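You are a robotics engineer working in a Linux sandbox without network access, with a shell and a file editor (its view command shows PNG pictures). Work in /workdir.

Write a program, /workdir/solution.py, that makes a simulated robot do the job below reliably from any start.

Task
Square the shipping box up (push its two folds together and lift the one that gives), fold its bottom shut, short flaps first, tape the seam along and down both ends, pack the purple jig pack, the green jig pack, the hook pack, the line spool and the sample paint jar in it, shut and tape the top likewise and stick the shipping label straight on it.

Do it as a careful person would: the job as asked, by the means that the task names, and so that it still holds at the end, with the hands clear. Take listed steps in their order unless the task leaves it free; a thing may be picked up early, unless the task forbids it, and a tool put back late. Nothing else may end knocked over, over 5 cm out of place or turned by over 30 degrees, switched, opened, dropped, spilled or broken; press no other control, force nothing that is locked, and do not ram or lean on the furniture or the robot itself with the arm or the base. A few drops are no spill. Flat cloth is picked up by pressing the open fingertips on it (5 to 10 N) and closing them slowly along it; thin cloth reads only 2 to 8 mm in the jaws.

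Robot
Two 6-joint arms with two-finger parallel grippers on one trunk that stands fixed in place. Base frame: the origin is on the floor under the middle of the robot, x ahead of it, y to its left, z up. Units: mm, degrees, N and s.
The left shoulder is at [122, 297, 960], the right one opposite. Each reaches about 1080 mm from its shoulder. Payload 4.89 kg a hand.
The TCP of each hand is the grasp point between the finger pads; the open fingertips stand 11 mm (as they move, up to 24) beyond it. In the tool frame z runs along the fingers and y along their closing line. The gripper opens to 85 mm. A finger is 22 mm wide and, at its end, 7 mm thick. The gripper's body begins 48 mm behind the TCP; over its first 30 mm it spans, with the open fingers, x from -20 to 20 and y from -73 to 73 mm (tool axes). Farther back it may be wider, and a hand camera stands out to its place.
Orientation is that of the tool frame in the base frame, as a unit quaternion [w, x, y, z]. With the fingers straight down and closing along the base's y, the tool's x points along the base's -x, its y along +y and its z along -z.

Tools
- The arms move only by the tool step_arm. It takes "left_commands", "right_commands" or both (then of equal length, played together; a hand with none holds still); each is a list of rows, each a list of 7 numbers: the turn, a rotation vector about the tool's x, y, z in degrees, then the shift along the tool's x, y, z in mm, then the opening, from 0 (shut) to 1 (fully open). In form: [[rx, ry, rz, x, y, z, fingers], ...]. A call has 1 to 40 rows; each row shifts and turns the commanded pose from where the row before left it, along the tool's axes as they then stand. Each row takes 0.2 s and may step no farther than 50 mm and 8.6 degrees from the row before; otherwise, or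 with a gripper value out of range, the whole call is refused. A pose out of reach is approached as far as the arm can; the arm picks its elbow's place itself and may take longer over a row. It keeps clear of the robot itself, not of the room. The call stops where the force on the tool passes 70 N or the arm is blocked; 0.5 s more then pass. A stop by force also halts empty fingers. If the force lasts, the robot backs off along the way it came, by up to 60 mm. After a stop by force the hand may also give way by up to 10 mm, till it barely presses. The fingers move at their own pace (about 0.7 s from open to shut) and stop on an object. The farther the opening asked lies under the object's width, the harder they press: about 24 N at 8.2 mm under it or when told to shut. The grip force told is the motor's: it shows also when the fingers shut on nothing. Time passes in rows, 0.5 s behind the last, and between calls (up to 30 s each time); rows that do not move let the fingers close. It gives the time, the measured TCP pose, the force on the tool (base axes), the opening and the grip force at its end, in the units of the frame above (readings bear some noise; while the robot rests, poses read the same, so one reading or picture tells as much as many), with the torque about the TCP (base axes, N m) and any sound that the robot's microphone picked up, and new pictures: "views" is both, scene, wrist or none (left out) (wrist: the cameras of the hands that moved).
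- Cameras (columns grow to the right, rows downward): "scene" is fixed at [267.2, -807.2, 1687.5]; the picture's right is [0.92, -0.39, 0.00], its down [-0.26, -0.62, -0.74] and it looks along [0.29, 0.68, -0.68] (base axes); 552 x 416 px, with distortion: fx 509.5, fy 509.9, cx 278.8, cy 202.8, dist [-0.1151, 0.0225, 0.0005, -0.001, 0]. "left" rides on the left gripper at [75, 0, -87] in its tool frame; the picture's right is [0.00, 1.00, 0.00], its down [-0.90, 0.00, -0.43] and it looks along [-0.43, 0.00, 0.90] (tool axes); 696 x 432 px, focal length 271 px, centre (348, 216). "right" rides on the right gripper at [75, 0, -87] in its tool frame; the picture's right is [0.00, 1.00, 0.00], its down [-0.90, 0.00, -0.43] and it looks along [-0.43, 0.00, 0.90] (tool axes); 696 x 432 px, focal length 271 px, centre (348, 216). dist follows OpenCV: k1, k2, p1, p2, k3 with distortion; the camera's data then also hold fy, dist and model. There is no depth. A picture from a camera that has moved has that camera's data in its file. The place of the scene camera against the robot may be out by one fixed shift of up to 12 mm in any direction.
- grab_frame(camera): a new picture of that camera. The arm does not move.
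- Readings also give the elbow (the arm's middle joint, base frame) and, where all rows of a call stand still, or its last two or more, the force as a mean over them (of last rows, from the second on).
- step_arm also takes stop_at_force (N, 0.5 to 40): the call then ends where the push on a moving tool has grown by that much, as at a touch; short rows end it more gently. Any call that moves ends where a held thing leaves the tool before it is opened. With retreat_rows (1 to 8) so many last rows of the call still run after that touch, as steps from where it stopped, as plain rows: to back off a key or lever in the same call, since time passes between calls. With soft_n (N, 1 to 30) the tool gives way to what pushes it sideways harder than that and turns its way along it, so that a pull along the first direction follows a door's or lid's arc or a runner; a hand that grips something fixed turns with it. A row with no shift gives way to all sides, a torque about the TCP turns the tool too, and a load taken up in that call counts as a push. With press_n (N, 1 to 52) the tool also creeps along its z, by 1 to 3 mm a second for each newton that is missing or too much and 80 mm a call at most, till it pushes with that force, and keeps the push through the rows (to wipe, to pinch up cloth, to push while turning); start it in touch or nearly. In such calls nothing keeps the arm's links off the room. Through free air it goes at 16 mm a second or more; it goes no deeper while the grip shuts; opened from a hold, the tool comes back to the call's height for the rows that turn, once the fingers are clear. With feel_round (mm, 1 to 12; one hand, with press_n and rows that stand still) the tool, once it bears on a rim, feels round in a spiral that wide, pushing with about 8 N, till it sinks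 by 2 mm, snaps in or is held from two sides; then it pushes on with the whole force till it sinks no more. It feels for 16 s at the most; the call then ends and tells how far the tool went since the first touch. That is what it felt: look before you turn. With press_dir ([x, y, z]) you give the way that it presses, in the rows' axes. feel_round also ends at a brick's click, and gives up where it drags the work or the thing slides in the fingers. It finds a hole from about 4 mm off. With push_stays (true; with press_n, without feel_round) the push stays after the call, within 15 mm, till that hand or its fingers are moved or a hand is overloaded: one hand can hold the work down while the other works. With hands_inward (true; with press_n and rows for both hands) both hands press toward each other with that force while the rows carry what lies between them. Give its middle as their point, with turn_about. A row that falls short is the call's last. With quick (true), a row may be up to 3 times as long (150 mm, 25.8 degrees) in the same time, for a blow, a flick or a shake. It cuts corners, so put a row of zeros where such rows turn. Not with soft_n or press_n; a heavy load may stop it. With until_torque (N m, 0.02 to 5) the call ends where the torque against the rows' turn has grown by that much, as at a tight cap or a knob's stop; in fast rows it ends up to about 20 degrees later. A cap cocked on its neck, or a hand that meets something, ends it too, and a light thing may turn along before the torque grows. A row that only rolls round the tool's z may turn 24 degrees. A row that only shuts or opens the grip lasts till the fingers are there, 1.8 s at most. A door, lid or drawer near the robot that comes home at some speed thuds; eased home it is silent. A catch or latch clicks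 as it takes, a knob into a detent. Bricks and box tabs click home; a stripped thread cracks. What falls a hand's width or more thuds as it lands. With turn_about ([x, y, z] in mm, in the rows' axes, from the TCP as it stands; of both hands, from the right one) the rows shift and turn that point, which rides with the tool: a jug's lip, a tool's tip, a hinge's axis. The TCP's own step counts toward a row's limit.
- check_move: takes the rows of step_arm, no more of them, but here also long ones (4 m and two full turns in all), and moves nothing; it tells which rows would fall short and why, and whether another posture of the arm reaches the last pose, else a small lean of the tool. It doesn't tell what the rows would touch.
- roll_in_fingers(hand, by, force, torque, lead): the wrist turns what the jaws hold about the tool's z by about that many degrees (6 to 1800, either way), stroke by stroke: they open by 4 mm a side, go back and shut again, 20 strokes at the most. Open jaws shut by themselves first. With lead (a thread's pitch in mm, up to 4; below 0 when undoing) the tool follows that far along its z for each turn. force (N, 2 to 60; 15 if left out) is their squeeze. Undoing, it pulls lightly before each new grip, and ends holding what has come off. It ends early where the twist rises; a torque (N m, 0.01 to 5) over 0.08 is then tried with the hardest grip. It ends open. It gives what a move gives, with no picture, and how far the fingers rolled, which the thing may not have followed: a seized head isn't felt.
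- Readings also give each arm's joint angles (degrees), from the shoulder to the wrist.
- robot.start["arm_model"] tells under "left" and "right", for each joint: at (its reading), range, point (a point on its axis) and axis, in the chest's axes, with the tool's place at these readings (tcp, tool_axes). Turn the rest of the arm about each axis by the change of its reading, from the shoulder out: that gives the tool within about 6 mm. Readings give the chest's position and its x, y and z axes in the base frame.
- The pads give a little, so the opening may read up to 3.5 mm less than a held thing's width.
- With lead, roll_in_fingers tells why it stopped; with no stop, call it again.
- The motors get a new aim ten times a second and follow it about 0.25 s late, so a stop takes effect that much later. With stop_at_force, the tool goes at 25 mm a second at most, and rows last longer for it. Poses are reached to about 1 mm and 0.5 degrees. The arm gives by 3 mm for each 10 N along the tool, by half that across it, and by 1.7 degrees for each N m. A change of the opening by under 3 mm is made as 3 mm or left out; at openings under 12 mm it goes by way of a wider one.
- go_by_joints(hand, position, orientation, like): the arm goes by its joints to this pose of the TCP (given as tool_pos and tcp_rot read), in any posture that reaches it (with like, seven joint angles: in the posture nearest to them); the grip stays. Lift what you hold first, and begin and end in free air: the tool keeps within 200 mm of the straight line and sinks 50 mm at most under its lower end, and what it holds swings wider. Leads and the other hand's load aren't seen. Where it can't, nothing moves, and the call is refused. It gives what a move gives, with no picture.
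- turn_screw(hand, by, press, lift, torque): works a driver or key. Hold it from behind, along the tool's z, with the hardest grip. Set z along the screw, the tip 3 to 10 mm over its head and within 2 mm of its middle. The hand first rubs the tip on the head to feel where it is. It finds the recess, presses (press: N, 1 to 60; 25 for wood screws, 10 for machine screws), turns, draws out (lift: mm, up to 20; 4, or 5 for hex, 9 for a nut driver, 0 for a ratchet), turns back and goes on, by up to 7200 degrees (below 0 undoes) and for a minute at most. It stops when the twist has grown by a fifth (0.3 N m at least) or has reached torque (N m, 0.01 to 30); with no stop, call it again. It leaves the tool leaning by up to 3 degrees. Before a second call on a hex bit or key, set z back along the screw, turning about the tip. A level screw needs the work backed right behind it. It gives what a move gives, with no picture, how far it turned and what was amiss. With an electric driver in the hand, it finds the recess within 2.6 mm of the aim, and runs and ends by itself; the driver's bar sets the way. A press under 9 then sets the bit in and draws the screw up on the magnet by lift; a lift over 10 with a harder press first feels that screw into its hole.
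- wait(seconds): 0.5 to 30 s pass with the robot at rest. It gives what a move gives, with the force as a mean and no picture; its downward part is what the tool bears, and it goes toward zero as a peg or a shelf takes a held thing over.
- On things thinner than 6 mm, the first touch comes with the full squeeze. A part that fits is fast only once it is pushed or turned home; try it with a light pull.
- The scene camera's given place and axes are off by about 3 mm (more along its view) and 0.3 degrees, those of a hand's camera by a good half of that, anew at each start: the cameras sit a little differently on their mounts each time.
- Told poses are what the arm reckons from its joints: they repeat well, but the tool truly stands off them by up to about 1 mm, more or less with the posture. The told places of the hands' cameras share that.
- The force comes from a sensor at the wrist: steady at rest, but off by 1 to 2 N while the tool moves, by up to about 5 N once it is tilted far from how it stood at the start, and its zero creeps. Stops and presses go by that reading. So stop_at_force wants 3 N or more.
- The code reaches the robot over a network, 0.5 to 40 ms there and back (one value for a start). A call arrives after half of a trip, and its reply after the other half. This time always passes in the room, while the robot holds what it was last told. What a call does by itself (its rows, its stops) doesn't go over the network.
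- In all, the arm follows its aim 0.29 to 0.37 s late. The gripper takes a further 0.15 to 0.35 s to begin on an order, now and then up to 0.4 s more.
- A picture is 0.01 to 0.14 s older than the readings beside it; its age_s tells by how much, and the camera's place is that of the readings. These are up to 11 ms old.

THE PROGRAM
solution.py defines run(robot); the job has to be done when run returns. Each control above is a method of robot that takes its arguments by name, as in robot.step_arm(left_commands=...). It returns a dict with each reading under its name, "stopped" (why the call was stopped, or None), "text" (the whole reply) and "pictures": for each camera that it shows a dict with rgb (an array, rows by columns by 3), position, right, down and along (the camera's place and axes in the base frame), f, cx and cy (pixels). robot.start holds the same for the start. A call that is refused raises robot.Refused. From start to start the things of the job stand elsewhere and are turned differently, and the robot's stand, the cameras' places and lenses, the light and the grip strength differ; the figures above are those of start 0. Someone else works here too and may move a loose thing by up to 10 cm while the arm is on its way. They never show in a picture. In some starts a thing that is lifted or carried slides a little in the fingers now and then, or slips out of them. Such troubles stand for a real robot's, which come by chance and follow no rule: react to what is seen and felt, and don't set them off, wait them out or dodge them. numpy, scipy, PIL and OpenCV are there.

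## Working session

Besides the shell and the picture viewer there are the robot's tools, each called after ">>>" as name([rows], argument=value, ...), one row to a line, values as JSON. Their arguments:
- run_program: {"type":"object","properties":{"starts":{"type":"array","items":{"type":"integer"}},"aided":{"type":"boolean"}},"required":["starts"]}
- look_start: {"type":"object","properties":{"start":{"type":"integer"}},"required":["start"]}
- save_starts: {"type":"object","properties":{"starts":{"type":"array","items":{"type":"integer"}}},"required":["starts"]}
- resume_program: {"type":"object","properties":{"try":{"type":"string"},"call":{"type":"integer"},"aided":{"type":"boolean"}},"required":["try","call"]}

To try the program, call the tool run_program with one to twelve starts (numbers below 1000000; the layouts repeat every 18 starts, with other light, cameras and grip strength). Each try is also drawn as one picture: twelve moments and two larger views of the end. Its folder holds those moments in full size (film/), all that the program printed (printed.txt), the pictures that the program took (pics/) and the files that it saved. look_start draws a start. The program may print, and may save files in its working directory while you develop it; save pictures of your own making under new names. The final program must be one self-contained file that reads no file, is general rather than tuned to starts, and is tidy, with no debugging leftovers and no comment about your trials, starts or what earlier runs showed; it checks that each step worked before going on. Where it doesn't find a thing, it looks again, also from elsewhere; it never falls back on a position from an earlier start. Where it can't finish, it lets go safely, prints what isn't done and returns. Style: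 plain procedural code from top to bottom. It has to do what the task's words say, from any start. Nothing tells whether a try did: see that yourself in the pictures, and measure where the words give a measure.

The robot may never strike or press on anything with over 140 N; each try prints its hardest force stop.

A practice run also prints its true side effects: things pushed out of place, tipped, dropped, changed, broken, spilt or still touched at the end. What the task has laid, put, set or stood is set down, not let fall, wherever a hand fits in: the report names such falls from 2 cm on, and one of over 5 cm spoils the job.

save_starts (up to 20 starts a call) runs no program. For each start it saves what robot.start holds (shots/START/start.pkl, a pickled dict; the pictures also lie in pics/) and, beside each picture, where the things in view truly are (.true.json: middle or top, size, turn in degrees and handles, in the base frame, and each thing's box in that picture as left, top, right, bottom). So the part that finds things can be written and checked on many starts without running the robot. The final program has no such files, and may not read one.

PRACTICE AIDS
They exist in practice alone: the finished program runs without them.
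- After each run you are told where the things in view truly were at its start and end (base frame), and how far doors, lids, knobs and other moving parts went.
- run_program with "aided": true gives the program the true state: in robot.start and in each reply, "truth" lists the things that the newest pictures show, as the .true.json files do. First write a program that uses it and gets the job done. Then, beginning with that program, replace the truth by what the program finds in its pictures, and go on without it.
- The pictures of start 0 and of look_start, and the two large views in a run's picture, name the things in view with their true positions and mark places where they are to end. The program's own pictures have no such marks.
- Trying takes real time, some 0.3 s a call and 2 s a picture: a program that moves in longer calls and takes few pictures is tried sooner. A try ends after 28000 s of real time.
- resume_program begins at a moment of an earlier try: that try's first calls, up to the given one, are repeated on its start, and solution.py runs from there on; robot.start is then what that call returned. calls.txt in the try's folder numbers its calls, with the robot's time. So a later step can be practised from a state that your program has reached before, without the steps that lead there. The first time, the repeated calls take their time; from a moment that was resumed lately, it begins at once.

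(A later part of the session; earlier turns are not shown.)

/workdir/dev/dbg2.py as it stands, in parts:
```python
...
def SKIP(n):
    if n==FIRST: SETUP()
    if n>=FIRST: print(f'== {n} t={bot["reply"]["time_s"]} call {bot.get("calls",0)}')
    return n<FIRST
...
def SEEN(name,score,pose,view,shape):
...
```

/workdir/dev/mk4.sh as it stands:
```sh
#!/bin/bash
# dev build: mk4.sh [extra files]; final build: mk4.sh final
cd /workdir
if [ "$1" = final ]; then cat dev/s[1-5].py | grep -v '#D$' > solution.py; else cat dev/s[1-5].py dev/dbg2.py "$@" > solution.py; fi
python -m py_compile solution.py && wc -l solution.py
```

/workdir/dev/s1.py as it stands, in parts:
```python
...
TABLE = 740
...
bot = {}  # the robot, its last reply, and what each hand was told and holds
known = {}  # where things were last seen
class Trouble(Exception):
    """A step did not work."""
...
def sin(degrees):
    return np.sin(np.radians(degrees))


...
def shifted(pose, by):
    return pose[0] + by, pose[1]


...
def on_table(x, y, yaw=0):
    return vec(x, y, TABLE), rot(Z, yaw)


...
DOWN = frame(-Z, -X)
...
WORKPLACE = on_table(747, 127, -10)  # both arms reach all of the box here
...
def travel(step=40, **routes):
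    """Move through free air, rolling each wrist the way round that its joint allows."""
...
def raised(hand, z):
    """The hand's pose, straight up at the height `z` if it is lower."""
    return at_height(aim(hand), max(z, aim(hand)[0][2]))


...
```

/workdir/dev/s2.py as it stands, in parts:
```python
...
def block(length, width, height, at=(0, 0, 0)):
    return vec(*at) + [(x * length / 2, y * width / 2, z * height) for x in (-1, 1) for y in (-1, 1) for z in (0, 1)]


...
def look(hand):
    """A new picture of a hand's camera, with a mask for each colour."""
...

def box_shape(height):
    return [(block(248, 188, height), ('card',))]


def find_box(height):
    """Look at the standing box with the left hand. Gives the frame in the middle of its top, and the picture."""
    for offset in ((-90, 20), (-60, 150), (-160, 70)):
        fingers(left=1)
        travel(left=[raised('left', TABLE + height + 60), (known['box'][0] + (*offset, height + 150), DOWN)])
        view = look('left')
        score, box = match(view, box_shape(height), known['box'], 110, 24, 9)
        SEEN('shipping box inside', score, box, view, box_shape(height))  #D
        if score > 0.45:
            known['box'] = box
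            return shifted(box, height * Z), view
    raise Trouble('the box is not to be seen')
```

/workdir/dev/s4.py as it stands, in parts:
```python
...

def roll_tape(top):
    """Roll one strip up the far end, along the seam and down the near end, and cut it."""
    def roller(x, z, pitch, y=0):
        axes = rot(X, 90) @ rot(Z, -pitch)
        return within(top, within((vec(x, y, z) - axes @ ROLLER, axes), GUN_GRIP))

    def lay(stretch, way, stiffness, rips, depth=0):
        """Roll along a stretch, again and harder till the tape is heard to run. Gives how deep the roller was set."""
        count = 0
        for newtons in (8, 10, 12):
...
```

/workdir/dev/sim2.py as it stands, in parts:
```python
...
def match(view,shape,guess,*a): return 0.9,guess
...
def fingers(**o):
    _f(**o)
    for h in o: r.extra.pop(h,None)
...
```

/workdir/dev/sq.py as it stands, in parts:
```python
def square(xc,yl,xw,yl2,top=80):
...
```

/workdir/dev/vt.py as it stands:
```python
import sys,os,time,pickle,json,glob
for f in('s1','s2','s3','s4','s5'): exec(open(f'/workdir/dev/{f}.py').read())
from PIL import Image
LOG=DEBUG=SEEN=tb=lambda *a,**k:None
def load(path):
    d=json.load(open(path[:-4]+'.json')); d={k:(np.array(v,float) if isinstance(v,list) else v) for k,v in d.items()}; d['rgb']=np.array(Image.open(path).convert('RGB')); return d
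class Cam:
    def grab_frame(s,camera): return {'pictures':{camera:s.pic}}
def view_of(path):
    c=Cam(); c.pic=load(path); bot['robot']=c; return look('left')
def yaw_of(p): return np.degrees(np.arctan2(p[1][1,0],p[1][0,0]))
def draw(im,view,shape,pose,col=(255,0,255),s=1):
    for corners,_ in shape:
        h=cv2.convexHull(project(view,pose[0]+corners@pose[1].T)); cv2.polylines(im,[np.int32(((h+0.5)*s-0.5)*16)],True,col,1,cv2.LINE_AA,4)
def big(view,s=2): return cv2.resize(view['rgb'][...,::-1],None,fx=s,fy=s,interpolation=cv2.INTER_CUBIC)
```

View /tmp/m.png

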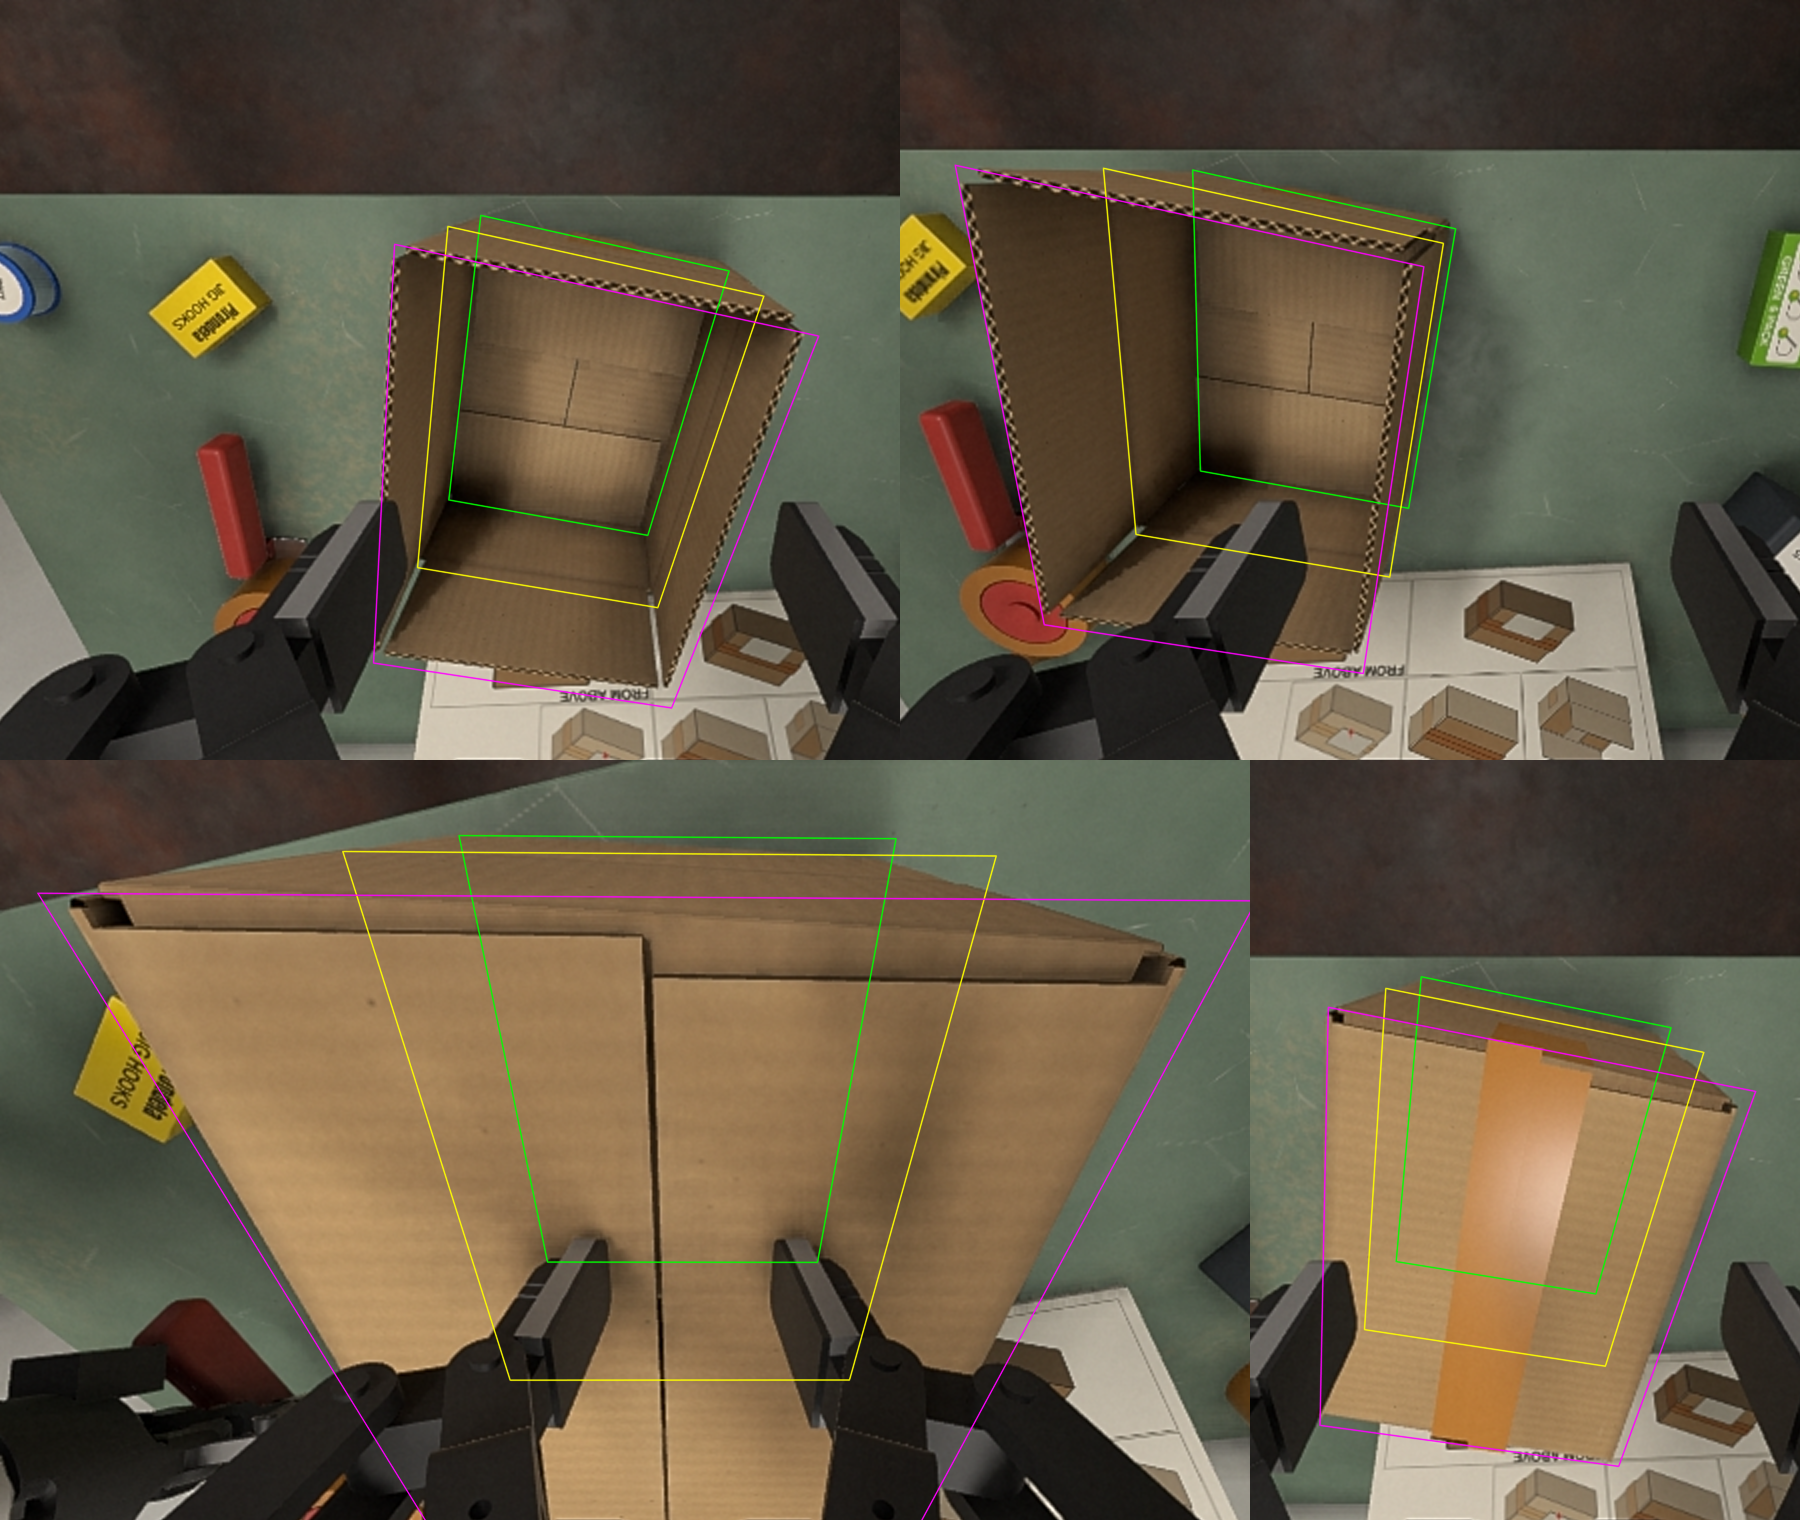

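```bash
cd /workdir; cat > /tmp/a.py <<'E'
exec(open('/workdir/dev/vt.py').read())
P=(('059',272,(754,169,-91)),('061',272,(754,169,-91)),('070',272,(732,131,-10.4)),('072',272,(732,131,-10.4)),('081',272,(745,128,-10)),('083',272,(745,128,-10)),('118',184,(747,116,-11)),('168',184,(748,120,-11.3)),('170',184,(748,120,-11.3)),('195',184,(749,127,-12)),('197',184,(749,127,-12)),('199',184,(749,127,-12)))
V={n:view_of(f'runs/053_start0/pics/{n}_left.png') for n,_,_ in P}
for L,W,c in((248,188,6),(246,186,6),(244,184,5)):
  def shp(h): return [(np.vstack([block(L,W-2*c,h-3),block(L-2*c,W,h)]),('card',))]
  print(L,W,c)
  for n,h,p in P:
    t=time.time(); v=V[n]; s0,b=match(v,shp(h),on_table(p[0]+20,p[1]-10,p[2]+5),*( (110,24,9) if n!='118' else (30,8,4)))
    s,m,b2=max(((r[0],m,r[1]) for m in(-8,-6,-4,-2,0,2) for r in [match(v,shp(h+m),b,9,3,2.7)]),key=lambda r:r[0])
    print(' ',n,f'{s0:.2f}',(b[0][:2]-p[:2]).round(),f'{yaw_of(b)-p[2]:.1f} | {s:.2f} {m}',(b2[0][:2]-p[:2]).round(),f'{yaw_of(b2)-p[2]:.1f} {time.time()-t:.1f}s')
E
python /tmp/a.py
```

```text
248 188 6
  059 0.44 [-1. -3.] -0.4 | 0.50 -4 [-1. -4.] -0.4 0.1s
  061 0.51 [-2. -2.] 0.6 | 0.57 -4 [-1. -2.] -0.4 0.1s
  070 0.42 [ 2. -8.] -2.5 | 0.42 0 [ 2. -8.] -2.5 0.1s
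  072 0.56 [ 4. -5.] -0.1 | 0.58 -2 [-2. -5.] 0.2 0.1s
  081 0.44 [ 2. -8.] -2.7 | 0.44 0 [ 2. -8.] -2.7 0.1s
  083 0.60 [ 1. -4.] -0.8 | 0.62 -2 [ 1. -5.] -0.4 0.1s
  118 0.42 [ 1. -9.] -2.4 | 0.44 -8 [ 1. -9.] -2.4 0.1s
  168 0.48 [ 2. -8.] -1.2 | 0.56 -6 [ 2. -8.] -2.5 0.1s
  170 0.50 [ 2. -1.] -1.8 | 0.61 -6 [ 1. -5.] -0.1 0.1s
  195 0.44 [-2.  2.] 1.0 | 0.54 -6 [-2. -0.] 2.3 0.1s
  197 0.46 [ 0. -5.] -0.1 | 0.59 -6 [ 0. -5.] -0.1 0.1s
  199 0.38 [-11.  -5.] 0.2 | 0.54 -8 [-3. -4.] -0.1 0.1s
246 186 6
  059 0.47 [-2. -1.] -1.2 | 0.48 -2 [-2. -2.] -0.9 0.1s
  061 0.55 [-2.  0.] -0.5 | 0.56 -2 [-1. -1.] -0.8 0.1s
  070 0.43 [ 1. -8.] -1.8 | 0.43 0 [ 1. -8.] -1.8 0.1s
  072 0.57 [-4. -4.] 0.3 | 0.57 0 [-4. -4.] 0.3 0.1s
  081 0.44 [ 1. -8.] -2.6 | 0.44 0 [ 1. -8.] -2.6 0.1s
  083 0.61 [-1. -4.] -0.3 | 0.61 0 [-1. -4.] -0.3 0.1s
  118 0.43 [ 0. -8.] -2.6 | 0.45 -6 [ 0. -8.] -2.6 0.1s
  168 0.49 [ 1. -7.] -2.4 | 0.57 -4 [ 1. -7.] -2.4 0.1s
  170 0.52 [ 0. -2.] -0.7 | 0.59 -4 [-1. -3.] 0.3 0.1s
  195 0.45 [-4.  1.] 0.8 | 0.54 -4 [-4. -0.] 2.2 0.1s
  197 0.49 [ 0. -2.] -1.2 | 0.60 -4 [-1. -3.] -0.2 0.1s
  199 0.43 [-7. -4.] -0.3 | 0.58 -6 [-4. -3.] -0.3 0.1s
244 184 5
  059 0.48 [-3. -2.] -0.7 | 0.48 0 [-3. -2.] -0.7 0.1s
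  061 0.54 [-2.  1.] -0.7 | 0.54 0 [-2.  1.] -0.7 0.1s
  070 0.42 [-0. -8.] -2.6 | 0.43 2 [-0. -8.] -2.3 0.1s
  072 0.55 [ 1. -5.] 0.5 | 0.58 2 [ 0. -4.] 0.5 0.1s
  081 0.43 [-0. -8.] -2.9 | 0.44 2 [-0. -8.] -2.6 0.1s
  083 0.56 [-2. -4.] 0.0 | 0.60 2 [-1. -3.] -0.3 0.1s
  118 0.43 [-0. -7.] -2.6 | 0.45 -6 [-0. -7.] -2.6 0.1s
  168 0.54 [-0. -7.] -2.4 | 0.57 -2 [-0. -7.] -2.4 0.1s
  170 0.57 [-1. -1.] -0.1 | 0.59 -2 [-2. -2.] 0.2 0.1s
  195 0.48 [-5. -0.] 2.5 | 0.54 -2 [-5. -0.] 2.1 0.1s
  197 0.56 [-1. -2.] -0.5 | 0.60 -2 [-1. -3.] -0.1 0.1s
  199 0.50 [-7. -3.] -0.2 | 0.59 -4 [-5. -3.] -0.2 0.1s
```

```bash
cd /workdir; cat > /tmp/a.py <<'E'
exec(open('/workdir/dev/vt.py').read())
P=(('059',272,(754,169,-91)),('061',272,(754,169,-91)),('070',272,(732,131,-10.4)),('072',272,(732,131,-10.4)),('081',272,(745,128,-10)),('083',272,(745,128,-10)),('118',184,(747,116,-11)),('168',184,(748,120,-11.3)),('170',184,(748,120,-11.3)),('195',184,(749,127,-12)),('197',184,(749,127,-12)),('199',184,(749,127,-12)))
V={n:view_of(f'runs/053_start0/pics/{n}_left.png') for n,_,_ in P}
for L,W,c in((246,186,5),):
  def shp(h,k=0):
    b=np.vstack([block(L,W-2*c,h-3),block(L-2*c,W,h)]); return [(b+np.outer(b[:,1],sin(k)*X),('card',))]
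  print(L,W,c)
  for n,h,p in P:
    t=time.time(); v=V[n]; s0,b=match(v,shp(h),on_table(p[0]+20,p[1]-10,p[2]+5),*( (110,24,9) if n!='118' else (30,8,4)))
    s,m,b2=max(((r[0],(m,k),r[1]) for m in(-6,-4,-2,0,2) for k in(-2.3,0,2.3) for r in [match(v,shp(h+m,k),b,9,4,2.7)]),key=lambda r:r[0])
    print(' ',n,f'{s0:.2f}',(b[0][:2]-p[:2]).round(),f'{yaw_of(b)-p[2]:.1f} | {s:.2f} {m}',(b2[0][:2]-p[:2]).round(),f'{yaw_of(b2)-p[2]:.1f} {time.time()-t:.1f}s')
E
python /tmp/a.py
```

```text
246 186 5
  059 0.47 [-2. -3.] -0.6 | 0.50 (-2, 2.3) [-2. -7.] -0.6 0.2s
  061 0.54 [-2.  0.] -0.4 | 0.58 (-2, -2.3) [-1. -2.] -0.8 0.2s
  070 0.42 [ 1. -8.] -2.1 | 0.52 (0, 2.3) [ 2. -6.] 0.3 0.2s
  072 0.58 [-3. -4.] 0.3 | 0.67 (0, 2.3) [ 0. -5.] -0.0 0.2s
  081 0.45 [ 1. -8.] -2.3 | 0.52 (0, 2.3) [ 2. -4.] 0.4 0.2s
  083 0.61 [-1. -4.] -0.3 | 0.67 (0, 2.3) [ 2. -4.] -0.3 0.2s
  118 0.40 [ 1. -7.] -2.7 | 0.50 (-4, 2.3) [ 2. -3.] -0.4 0.1s
  168 0.49 [ 1. -7.] -2.2 | 0.73 (-4, 2.3) [ 2. -3.] 0.5 0.2s
  170 0.53 [ 0. -1.] -0.6 | 0.71 (-4, 2.3) [ 2. -4.] 0.4 0.2s
  195 0.44 [-3.  1.] 0.8 | 0.64 (-6, -2.3) [-4. -4.] -0.2 0.2s
  197 0.49 [ 1. -2.] -1.3 | 0.68 (-4, -2.3) [-4. -3.] 0.0 0.2s
  199 0.43 [-7. -4.] -0.3 | 0.62 (-6, -2.3) [-2. -4.] -0.3 0.2s
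```

```bash
cd /workdir; python - <<'E'
s=open('dev/s2.py').read()
a=s.index('def box_shape')
s=s[:a]+'''def box_shape(height, skew=0):
    corners = np.vstack([block(246, 176, height - 5), block(236, 186, height - 2)])
    return [(corners + np.outer(corners[:, 1], sin(skew) * X), ('card',))]


def spot_box(view, height, span):
    """Note where the standing box is, if it shows. It may be a little out of square."""
    _, rough = match(view, box_shape(height), known['box'], span, span / 4, 9)
    score, box = max((match(view, box_shape(height + more, skew), rough, 9, 4, 2.7)
                      for more in (-4, -2, 0, 2, 4) for skew in (-2.3, 0, 2.3)), key=lambda found: found[0])
    SEEN('shipping box inside', score, box, view, box_shape(height))  #D
    if score > 0.4:
        known['box'] = box
    return score > 0.4


def find_box(height):
    """Look at the standing box with the left hand. Gives the frame in the middle of its top, and the picture."""
    for offset in ((-70, 120), (-90, 20), (-160, 70)):
        fingers(left=1)
        travel(left=[raised('left', TABLE + height + 60), (known['box'][0] + (*offset, height + 150), DOWN)])
        view = look('left')
        if spot_box(view, height, 110):
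            return shifted(known['box'], height * Z), view
    raise Trouble('the box is not to be seen')
'''
open('dev/s2.py','w').write(s)
s=open('dev/s4.py').read()
a=s.index("        view = look('left')\n        score, box"); b=s.index("        try:\n            roll_tape")
s=s[:a]+"        spot_box(look('left'), height, 27)\n"+s[b:]
open('dev/s4.py','w').write(s)
s=open('dev/dbg2.py').read()
s=s.replace('''call {bot.get("calls",0)}''','')
open('dev/dbg2.py','w').write(s)
E
cat > dev/r4.py <<'E'
FIRST=4
def SETUP(): known['box']=WORKPLACE
E
dev/mk4.sh dev/r4.py; grep -n " 339.1 s" runs/053_start0/calls.txt; sed -n 186,196p runs/053_start0/calls.txt
```

```text
1146 solution.py
158:158 339.1 s step_arm
```

>>> resume_program(try="053_start0", call=158, aided=true)

```text
start 0: the program ran to its end; ended at 779 s after 207 calls; force stops 0; side effects: none; picture: runs/054_start0/film.png
truly, at the start (base frame, mm): shipping box middle [774.0, 290.0, 742.0], turned -90.0 degrees; jig pack middle [697.0, 589.0, 754.0], turned 168.0 degrees; shipping box inside top [734.0, 290.0, 833.0], turned -90.0 degrees; jig pack middle [698.0, 499.0, 754.0], turned -4.0 degrees; hook pack middle [681.0, -78.0, 752.0], turned -58.0 degrees; line spool middle [656.0, -291.0, 752.0], turned 163.0 degrees; sample paint jar middle [837.0, 708.0, 767.0], turned 7.0 degrees; shipping label middle [909.0, 542.0, 815.0], turned -121.0 degrees; shipping box left bottom flap middle [687.0, 320.0, 749.0], turned to 0.0 degrees (shut 90.0, open 0.0); shipping box front bottom flap middle [683.0, 290.0, 742.0], turned to 0.0 degrees (shut 90.0, open 0.0); shipping box back bottom flap middle [683.0, 110.0, 752.0], turned to 0.0 degrees (shut 90.0, open 0.0); shipping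 box right bottom flap middle [687.0, 80.0, 745.0], turned to -0.0 degrees (shut 90.0, open 0.0); shipping box left wall middle [774.0, 320.0, 749.0], turned to 2.0 degrees (shut 90.0, open 0.0); label feeder middle [924.0, 533.0, 777.0], turned -121.0 degrees; shipping box right wall middle [774.0, 80.0, 745.0], turned to 2.0 degrees (shut 90.0, open 0.0); shipping box back wall middle [774.0, 110.0, 752.0], turned to 178.0 degrees (shut 90.0, open 0.0)
truly, at the end (base frame, mm): shipping box middle [730.0, 29.0, 787.0], turned 168.0 degrees; shipping label middle [735.0, 78.0, 835.0], turned -103.0 degrees; shipping box front top flap middle [739.0, 74.0, 833.0], turned to 89.9 degrees (shut 90.0, open 0.0); shipping box right top flap middle [672.0, 137.0, 829.0], turned to 89.7 degrees (shut 90.0, open 0.0); shipping box back wall middle [762.0, 210.0, 787.0], turned to 92.0 degrees (shut 90.0, open 0.0); shipping box back top flap middle [753.0, 165.0, 833.0], turned to 90.0 degrees (shut 90.0, open 0.0); label feeder middle [924.0, 533.0, 777.0], turned -121.0 degrees
truly, parts that move: shipping box left bottom flap turns from 90 (shut) to 0 (open) degrees: 0 at the start, -1.8 to 135.9 on the way, 89.7 at the end; shipping box front bottom flap turns from 90 (shut) to 0 (open) degrees: 0 at the start, -1.5 to 90.3 on the way, 90 at the end; shipping box back bottom flap turns from 90 (shut) to 0 (open) degrees: 0 at the start, -0.2 to 90.3 on the way, 90 at the end; shipping box right bottom flap turns from 90 (shut) to 0 (open) degrees: -0 at the start, -0.6 to 135.7 on the way, 89.7 at the end; shipping box left wall turns from 90 (shut) to 0 (open) degrees: 2 at the start, 2 to 133.8 on the way, 88 at the end; shipping box right wall turns from 90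 (shut) to 0 (open) degrees: 2 at the start, 2 to 133.8 on the way, 88 at the end; shipping box back wall turns from 90 (shut) to 0 (open) degrees: 178 at the start, 46.2 to 178 on the way, 92 at the end; shipping box left top flap turns from 90 (shut) to 0 (open) degrees: 0 at the start, 0 to 90.5 on the way, 89.7 at the end
8]y168
== 5 t=507.1 
[box inside 0.66 [745. 123.] -12 err [-5. -4.] 0.1]
pre t=518 l[0,0,-1]o85 r[0,1,0]o0 
mid t=522 l[1,-2,3]o85 r[2,2,5]o0 fw[731, 37, 787] bB:90 th:88 in[750, 127, 748]y169 lT:69 rB:90 rT:86
short t=524 l[-2,-2,5]o86 r[2,1,1]o0 fw[731, 37, 787] bB:90 th:88 in[750, 127, 748]y169 lT:90 rB:90 rT:90
gripA t=532 l[-2,-2,4]o86 r[3,5,0]o4 
A t=536 l[-1,-3,4]o85 r[0,7,3]o4 fw[732, 35, 787] bB:90 th:88 fT:74 in[749, 125, 748]y169 lT:90 rB:90 rT:90
B t=545 l[-2,3,4]o46 r[2,-2,1]o4 fw[732, 29, 787] bB:90 bT:69 th:88 fB:90 fT:75 in[751, 119, 748]y168 lT:89 rB:90 rT:89
10.2@0.0 14.8@3.6 17.7@5.6 flat t=552 l[-4,3,17]o48 r[2,1,0]o8 fw[732, 29, 787] bB:90 bT:90 th:88 fB:90 fT:90 in[751, 119, 748]y168 lT:90 rB:90 rT:90
== 6 t=555.1 
[d tape gun 0.62 [ 932. -153.] -4]
[d tape gun 0.52 [ 932. -156.] -4 err [-1. -1.] 1.1]
hub taken 285,129 n18549 gap 24.3
  !576.0 stopped in row 4 (right hand): the held thing left the tool
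Trying again, as the tape gun slipped out of the right hand.
[d tape gun 0.61 [ 915. -179.] 13]
[d tape gun 0.48 [ 915. -181.] 13 err [-1. -1.] 1.3]
hub taken 284,130 n17772 gap 22.7
[box inside 0.45 [747. 116.] -12 err [-4. -3.] -0.3]
hub far 285,129 n17464 gap 22.7
2.8@0.0 4.7@6.0 8.5@10.7 rips 3 [ 5.  0. -1.]
8.8@0.0 rips 2 [ 1. -0.  9.]
21.3@0.0 brace t=635 l[-4,-2,21]o47 r[1,0,3]o23 
7.8@0.0 rips 6 [1. 0. 5.]
6.3@0.0 7.6@1.7 rips 3 [-7.  0.  1.]
cut heard: snap
taped t=665 l[-4,-1,22]o47 r[0,0,-5]o22 bB:90 bT:90 th:88 fT:90 in[750, 119, 748]y168 lB:90 lT:90 rB:90 rT:90
  !666.0 stopped in row 2 (left hand): the held thing left the tool
hub back 287,127 n18873 gap 22.4
[d tape gun 0.51 [ 932. -155.] -3 err [-2. -1.] 0.9]
[box inside 0.73 [745. 116.] -12 err [-5. -3.] -0.4]
tape share 0.53
== 7 t=691.7 
[box inside 0.73 [745. 116.] -12 err [-5. -3.] -0.3]
[ping label 0.86 [906. 538.] -31 err [-3. -4.] -0.3]
[ping label 0.82 [906. 540.] -31 err [-3. -2.] -0.3]
peeled ([864.0, 570.0, 892.0], -121.0, 40) 0.3
laid ([739.0, 77.0, 847.0], -102.0, 2) 0.3
9.0@0.0 out ([735.0, 78.0, 835.0], -103.0, 0) 14.7
10 10 10 10 10   !755.3 stopped in row 1 (right hand): the held thing left the tool
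10   !759.8 stopped in row 1 (right hand): the held thing left the tool
11   !764.6 stopped in row 1 (right hand): the held thing left the tool
11   !768.5 stopped in row 1 (right hand): the held thing left the tool
[box inside 0.66 [744. 116.] -12 err [-5. -3.] -0.3]
[ping label 0.66 [733.  75.] -13 err [-2. -3.] 0.2]
The box is packed, taped and labelled.
```

```bash
cd /workdir; sed -n '1,/== 5/p' runs/054_start0/printed.txt | cut -c1-200; cp -r dev /tmp/dev_054
```

```text
== 4 t=339.1 
[box inside 0.66 [745. 123.] -12 err [-4. -4.] -0.1]
[ping label 0.85 [906. 538.] -31 err [-3. -4.] -0.3]
0.79 0.57 0.35 [e jig pack 0.79 [696. 586.] -12 err [-1. -3.] -0.1]
0.69 0.31 [e jig pack 0.69 [697. 586.] -12 err [-0. -3.] -0.1]
purple jig pack (33, -18) level 35 [-1. -0.  1.] gap 49.3
0.72 0.42 0.62 [n jig pack 0.72 [697. 496.] -4 err [-1. -3.] 0.4]
0.76 0.35 [n jig pack 0.76 [696. 497.] 176 err [-2. -2.] 0.5]
green jig pack (-33, -18) level 36 [-1.  0.  1.] gap 49.3
0.69 0.54 0.55 [hook pack 0.69 [ 674. -143.] -55 err [-0.  1.] 0.8]
0.66 0.36 0.37 [hook pack 0.66 [ 675. -143.] 124 err [1. 1.] -0.5]
hook pack (33, -18) level 59 [-1. -0.  1.] gap 41.3
0.82 0.41 [line spool 0.82 [ 656. -292.] -86 err [-0. -1.] -69.3]
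0.75 0.35 [line spool 0.75 [ 656. -291.] 47 err [0. 0.] 63.7]
line spool (-33, -18) level 60 [-0.  0.  1.] gap 53.1
0.61 0.48 [ paint jar 0.61 [836. 703.] -99 err [-1. -5.] 74.3]
0.54 0.34 [ paint jar 0.54 [837. 706.] 137 err [-0. -2.] -50.1]
sample paint jar (33, 52) level 68 [1. 0. 2.] gap 47.4
packed t=507 l[0,0,0]o85 r[0,1,0]o85 fw[731, 37, 787] th:88 fB:90 in[750, 127, 748]y168
== 5 t=507.1 
```

View /workdir/runs/054_start0/film.png

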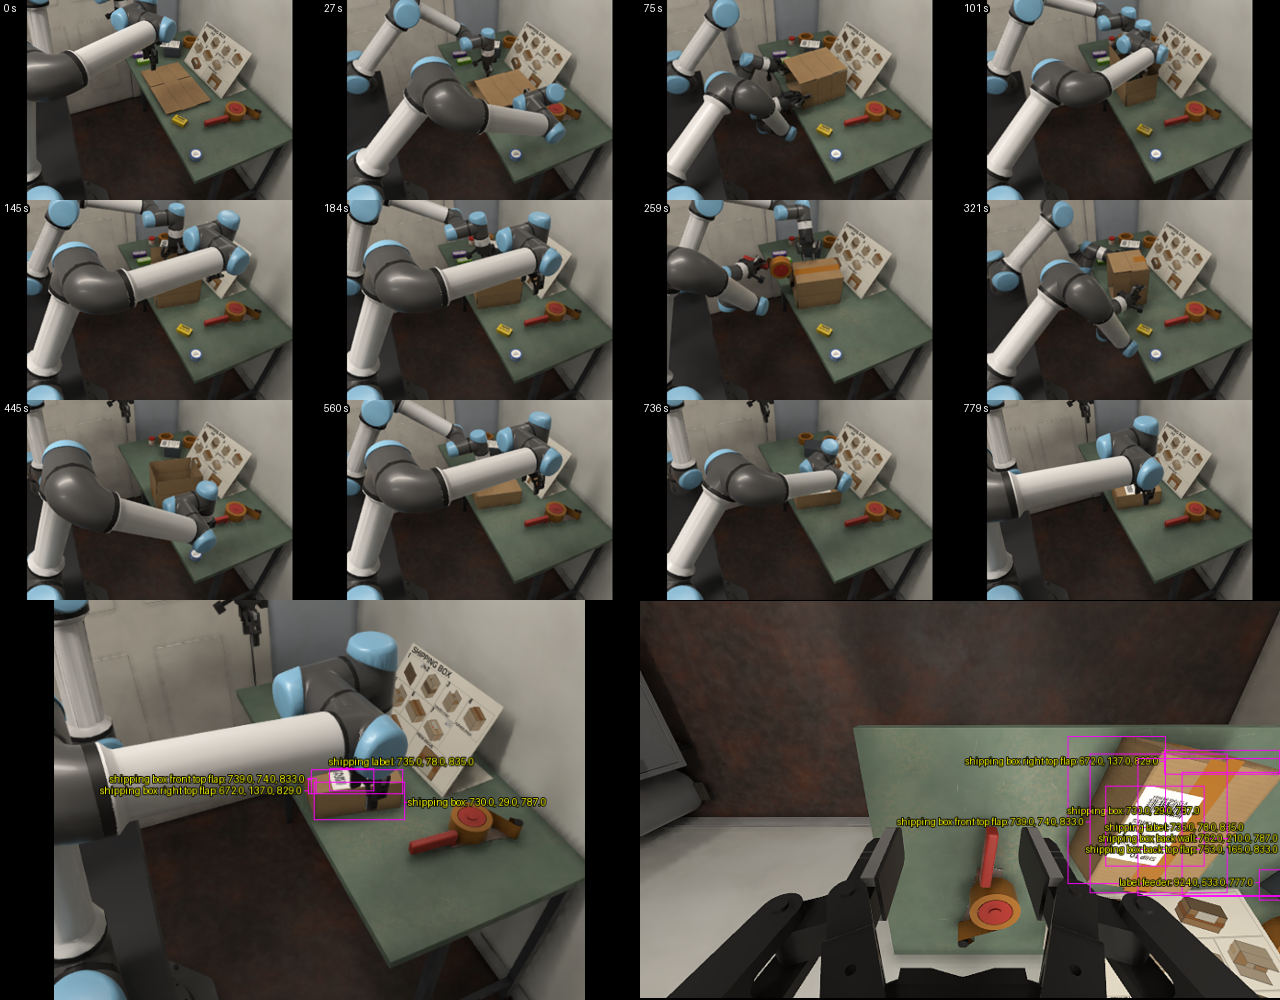

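```bash
cd /workdir; ls runs/054_start0/film; ls runs/054_start0/pics | grep png | tail -12 | tr '\n' ' '; cat dev/mont.py; ls runs/054_start0/*.jpg | tail -8
```

```text
00_0s.png
01_27s.png
02_75s.png
03_101s.png
04_145s.png
05_184s.png
06_259s.png
07_321s.png
08_445s.png
09_560s.png
10_736s.png
11_779s.png
333_right.png 356_left.png 360_right.png 365_right.png 368_left.png 370_left.png 373_left.png 375_left.png 380_left.png 383_left.png 388_left.png 415_left.png import sys,numpy as np
from PIL import Image, ImageDraw
# usage: mont.py out cols scale files...   (file may have :x0,y0,x1,y1 crop; suffix :r rotates 180)
out=sys.argv[1];cols=int(sys.argv[2]);sc=float(sys.argv[3]);ims=[]
for f in sys.argv[4:]:
    import glob; parts=f.split(":"); 
    if not glob.glob(parts[0]): print("missing",f); continue
    parts[0]=sorted(glob.glob(parts[0]))[-1]; im=Image.open(parts[0]).convert('RGB')
    for p in parts[1:]:
        if p=='r': im=im.rotate(180)
        else: im=im.crop(tuple(int(v) for v in p.split(',')))
    im=im.resize((int(im.width*sc),int(im.height*sc)),Image.LANCZOS)
    ImageDraw.Draw(im).text((3,3),parts[0].split('/')[-1],fill=(255,255,0))
    ims.append(im)
W=max(i.width for i in ims);H=max(i.height for i in ims);rows=(len(ims)+cols-1)//cols
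o=Image.new('RGB',(W*cols,H*rows))
for k,i in enumerate(ims): o.paste(i,(k%cols*W,k//cols*H))
o.save(out)
runs/054_start0/seen_18_inside.jpg
runs/054_start0/seen_19_pegun.jpg
runs/054_start0/seen_20_inside.jpg
runs/054_start0/seen_21_inside.jpg
runs/054_start0/seen_22_label.jpg
runs/054_start0/seen_23_label.jpg
runs/054_start0/seen_24_inside.jpg
runs/054_start0/seen_25_label.jpg
```

```bash
cd /workdir; python dev/mont.py /tmp/m.png 3 2.2 runs/054_start0/pics/415_left.png:60,60,360,400 runs/054_start0/film/07_321s.png:180,40,480,380 runs/054_start0/film/06_259s.png:180,40,480,380 runs/054_start0/pics/365_right.png:396,60,696,400 start0/pics/000_scene.png:250,0,550,340 shots/4/pics/000_scene.png:60,0,360,340
```

```text
(no output)
```

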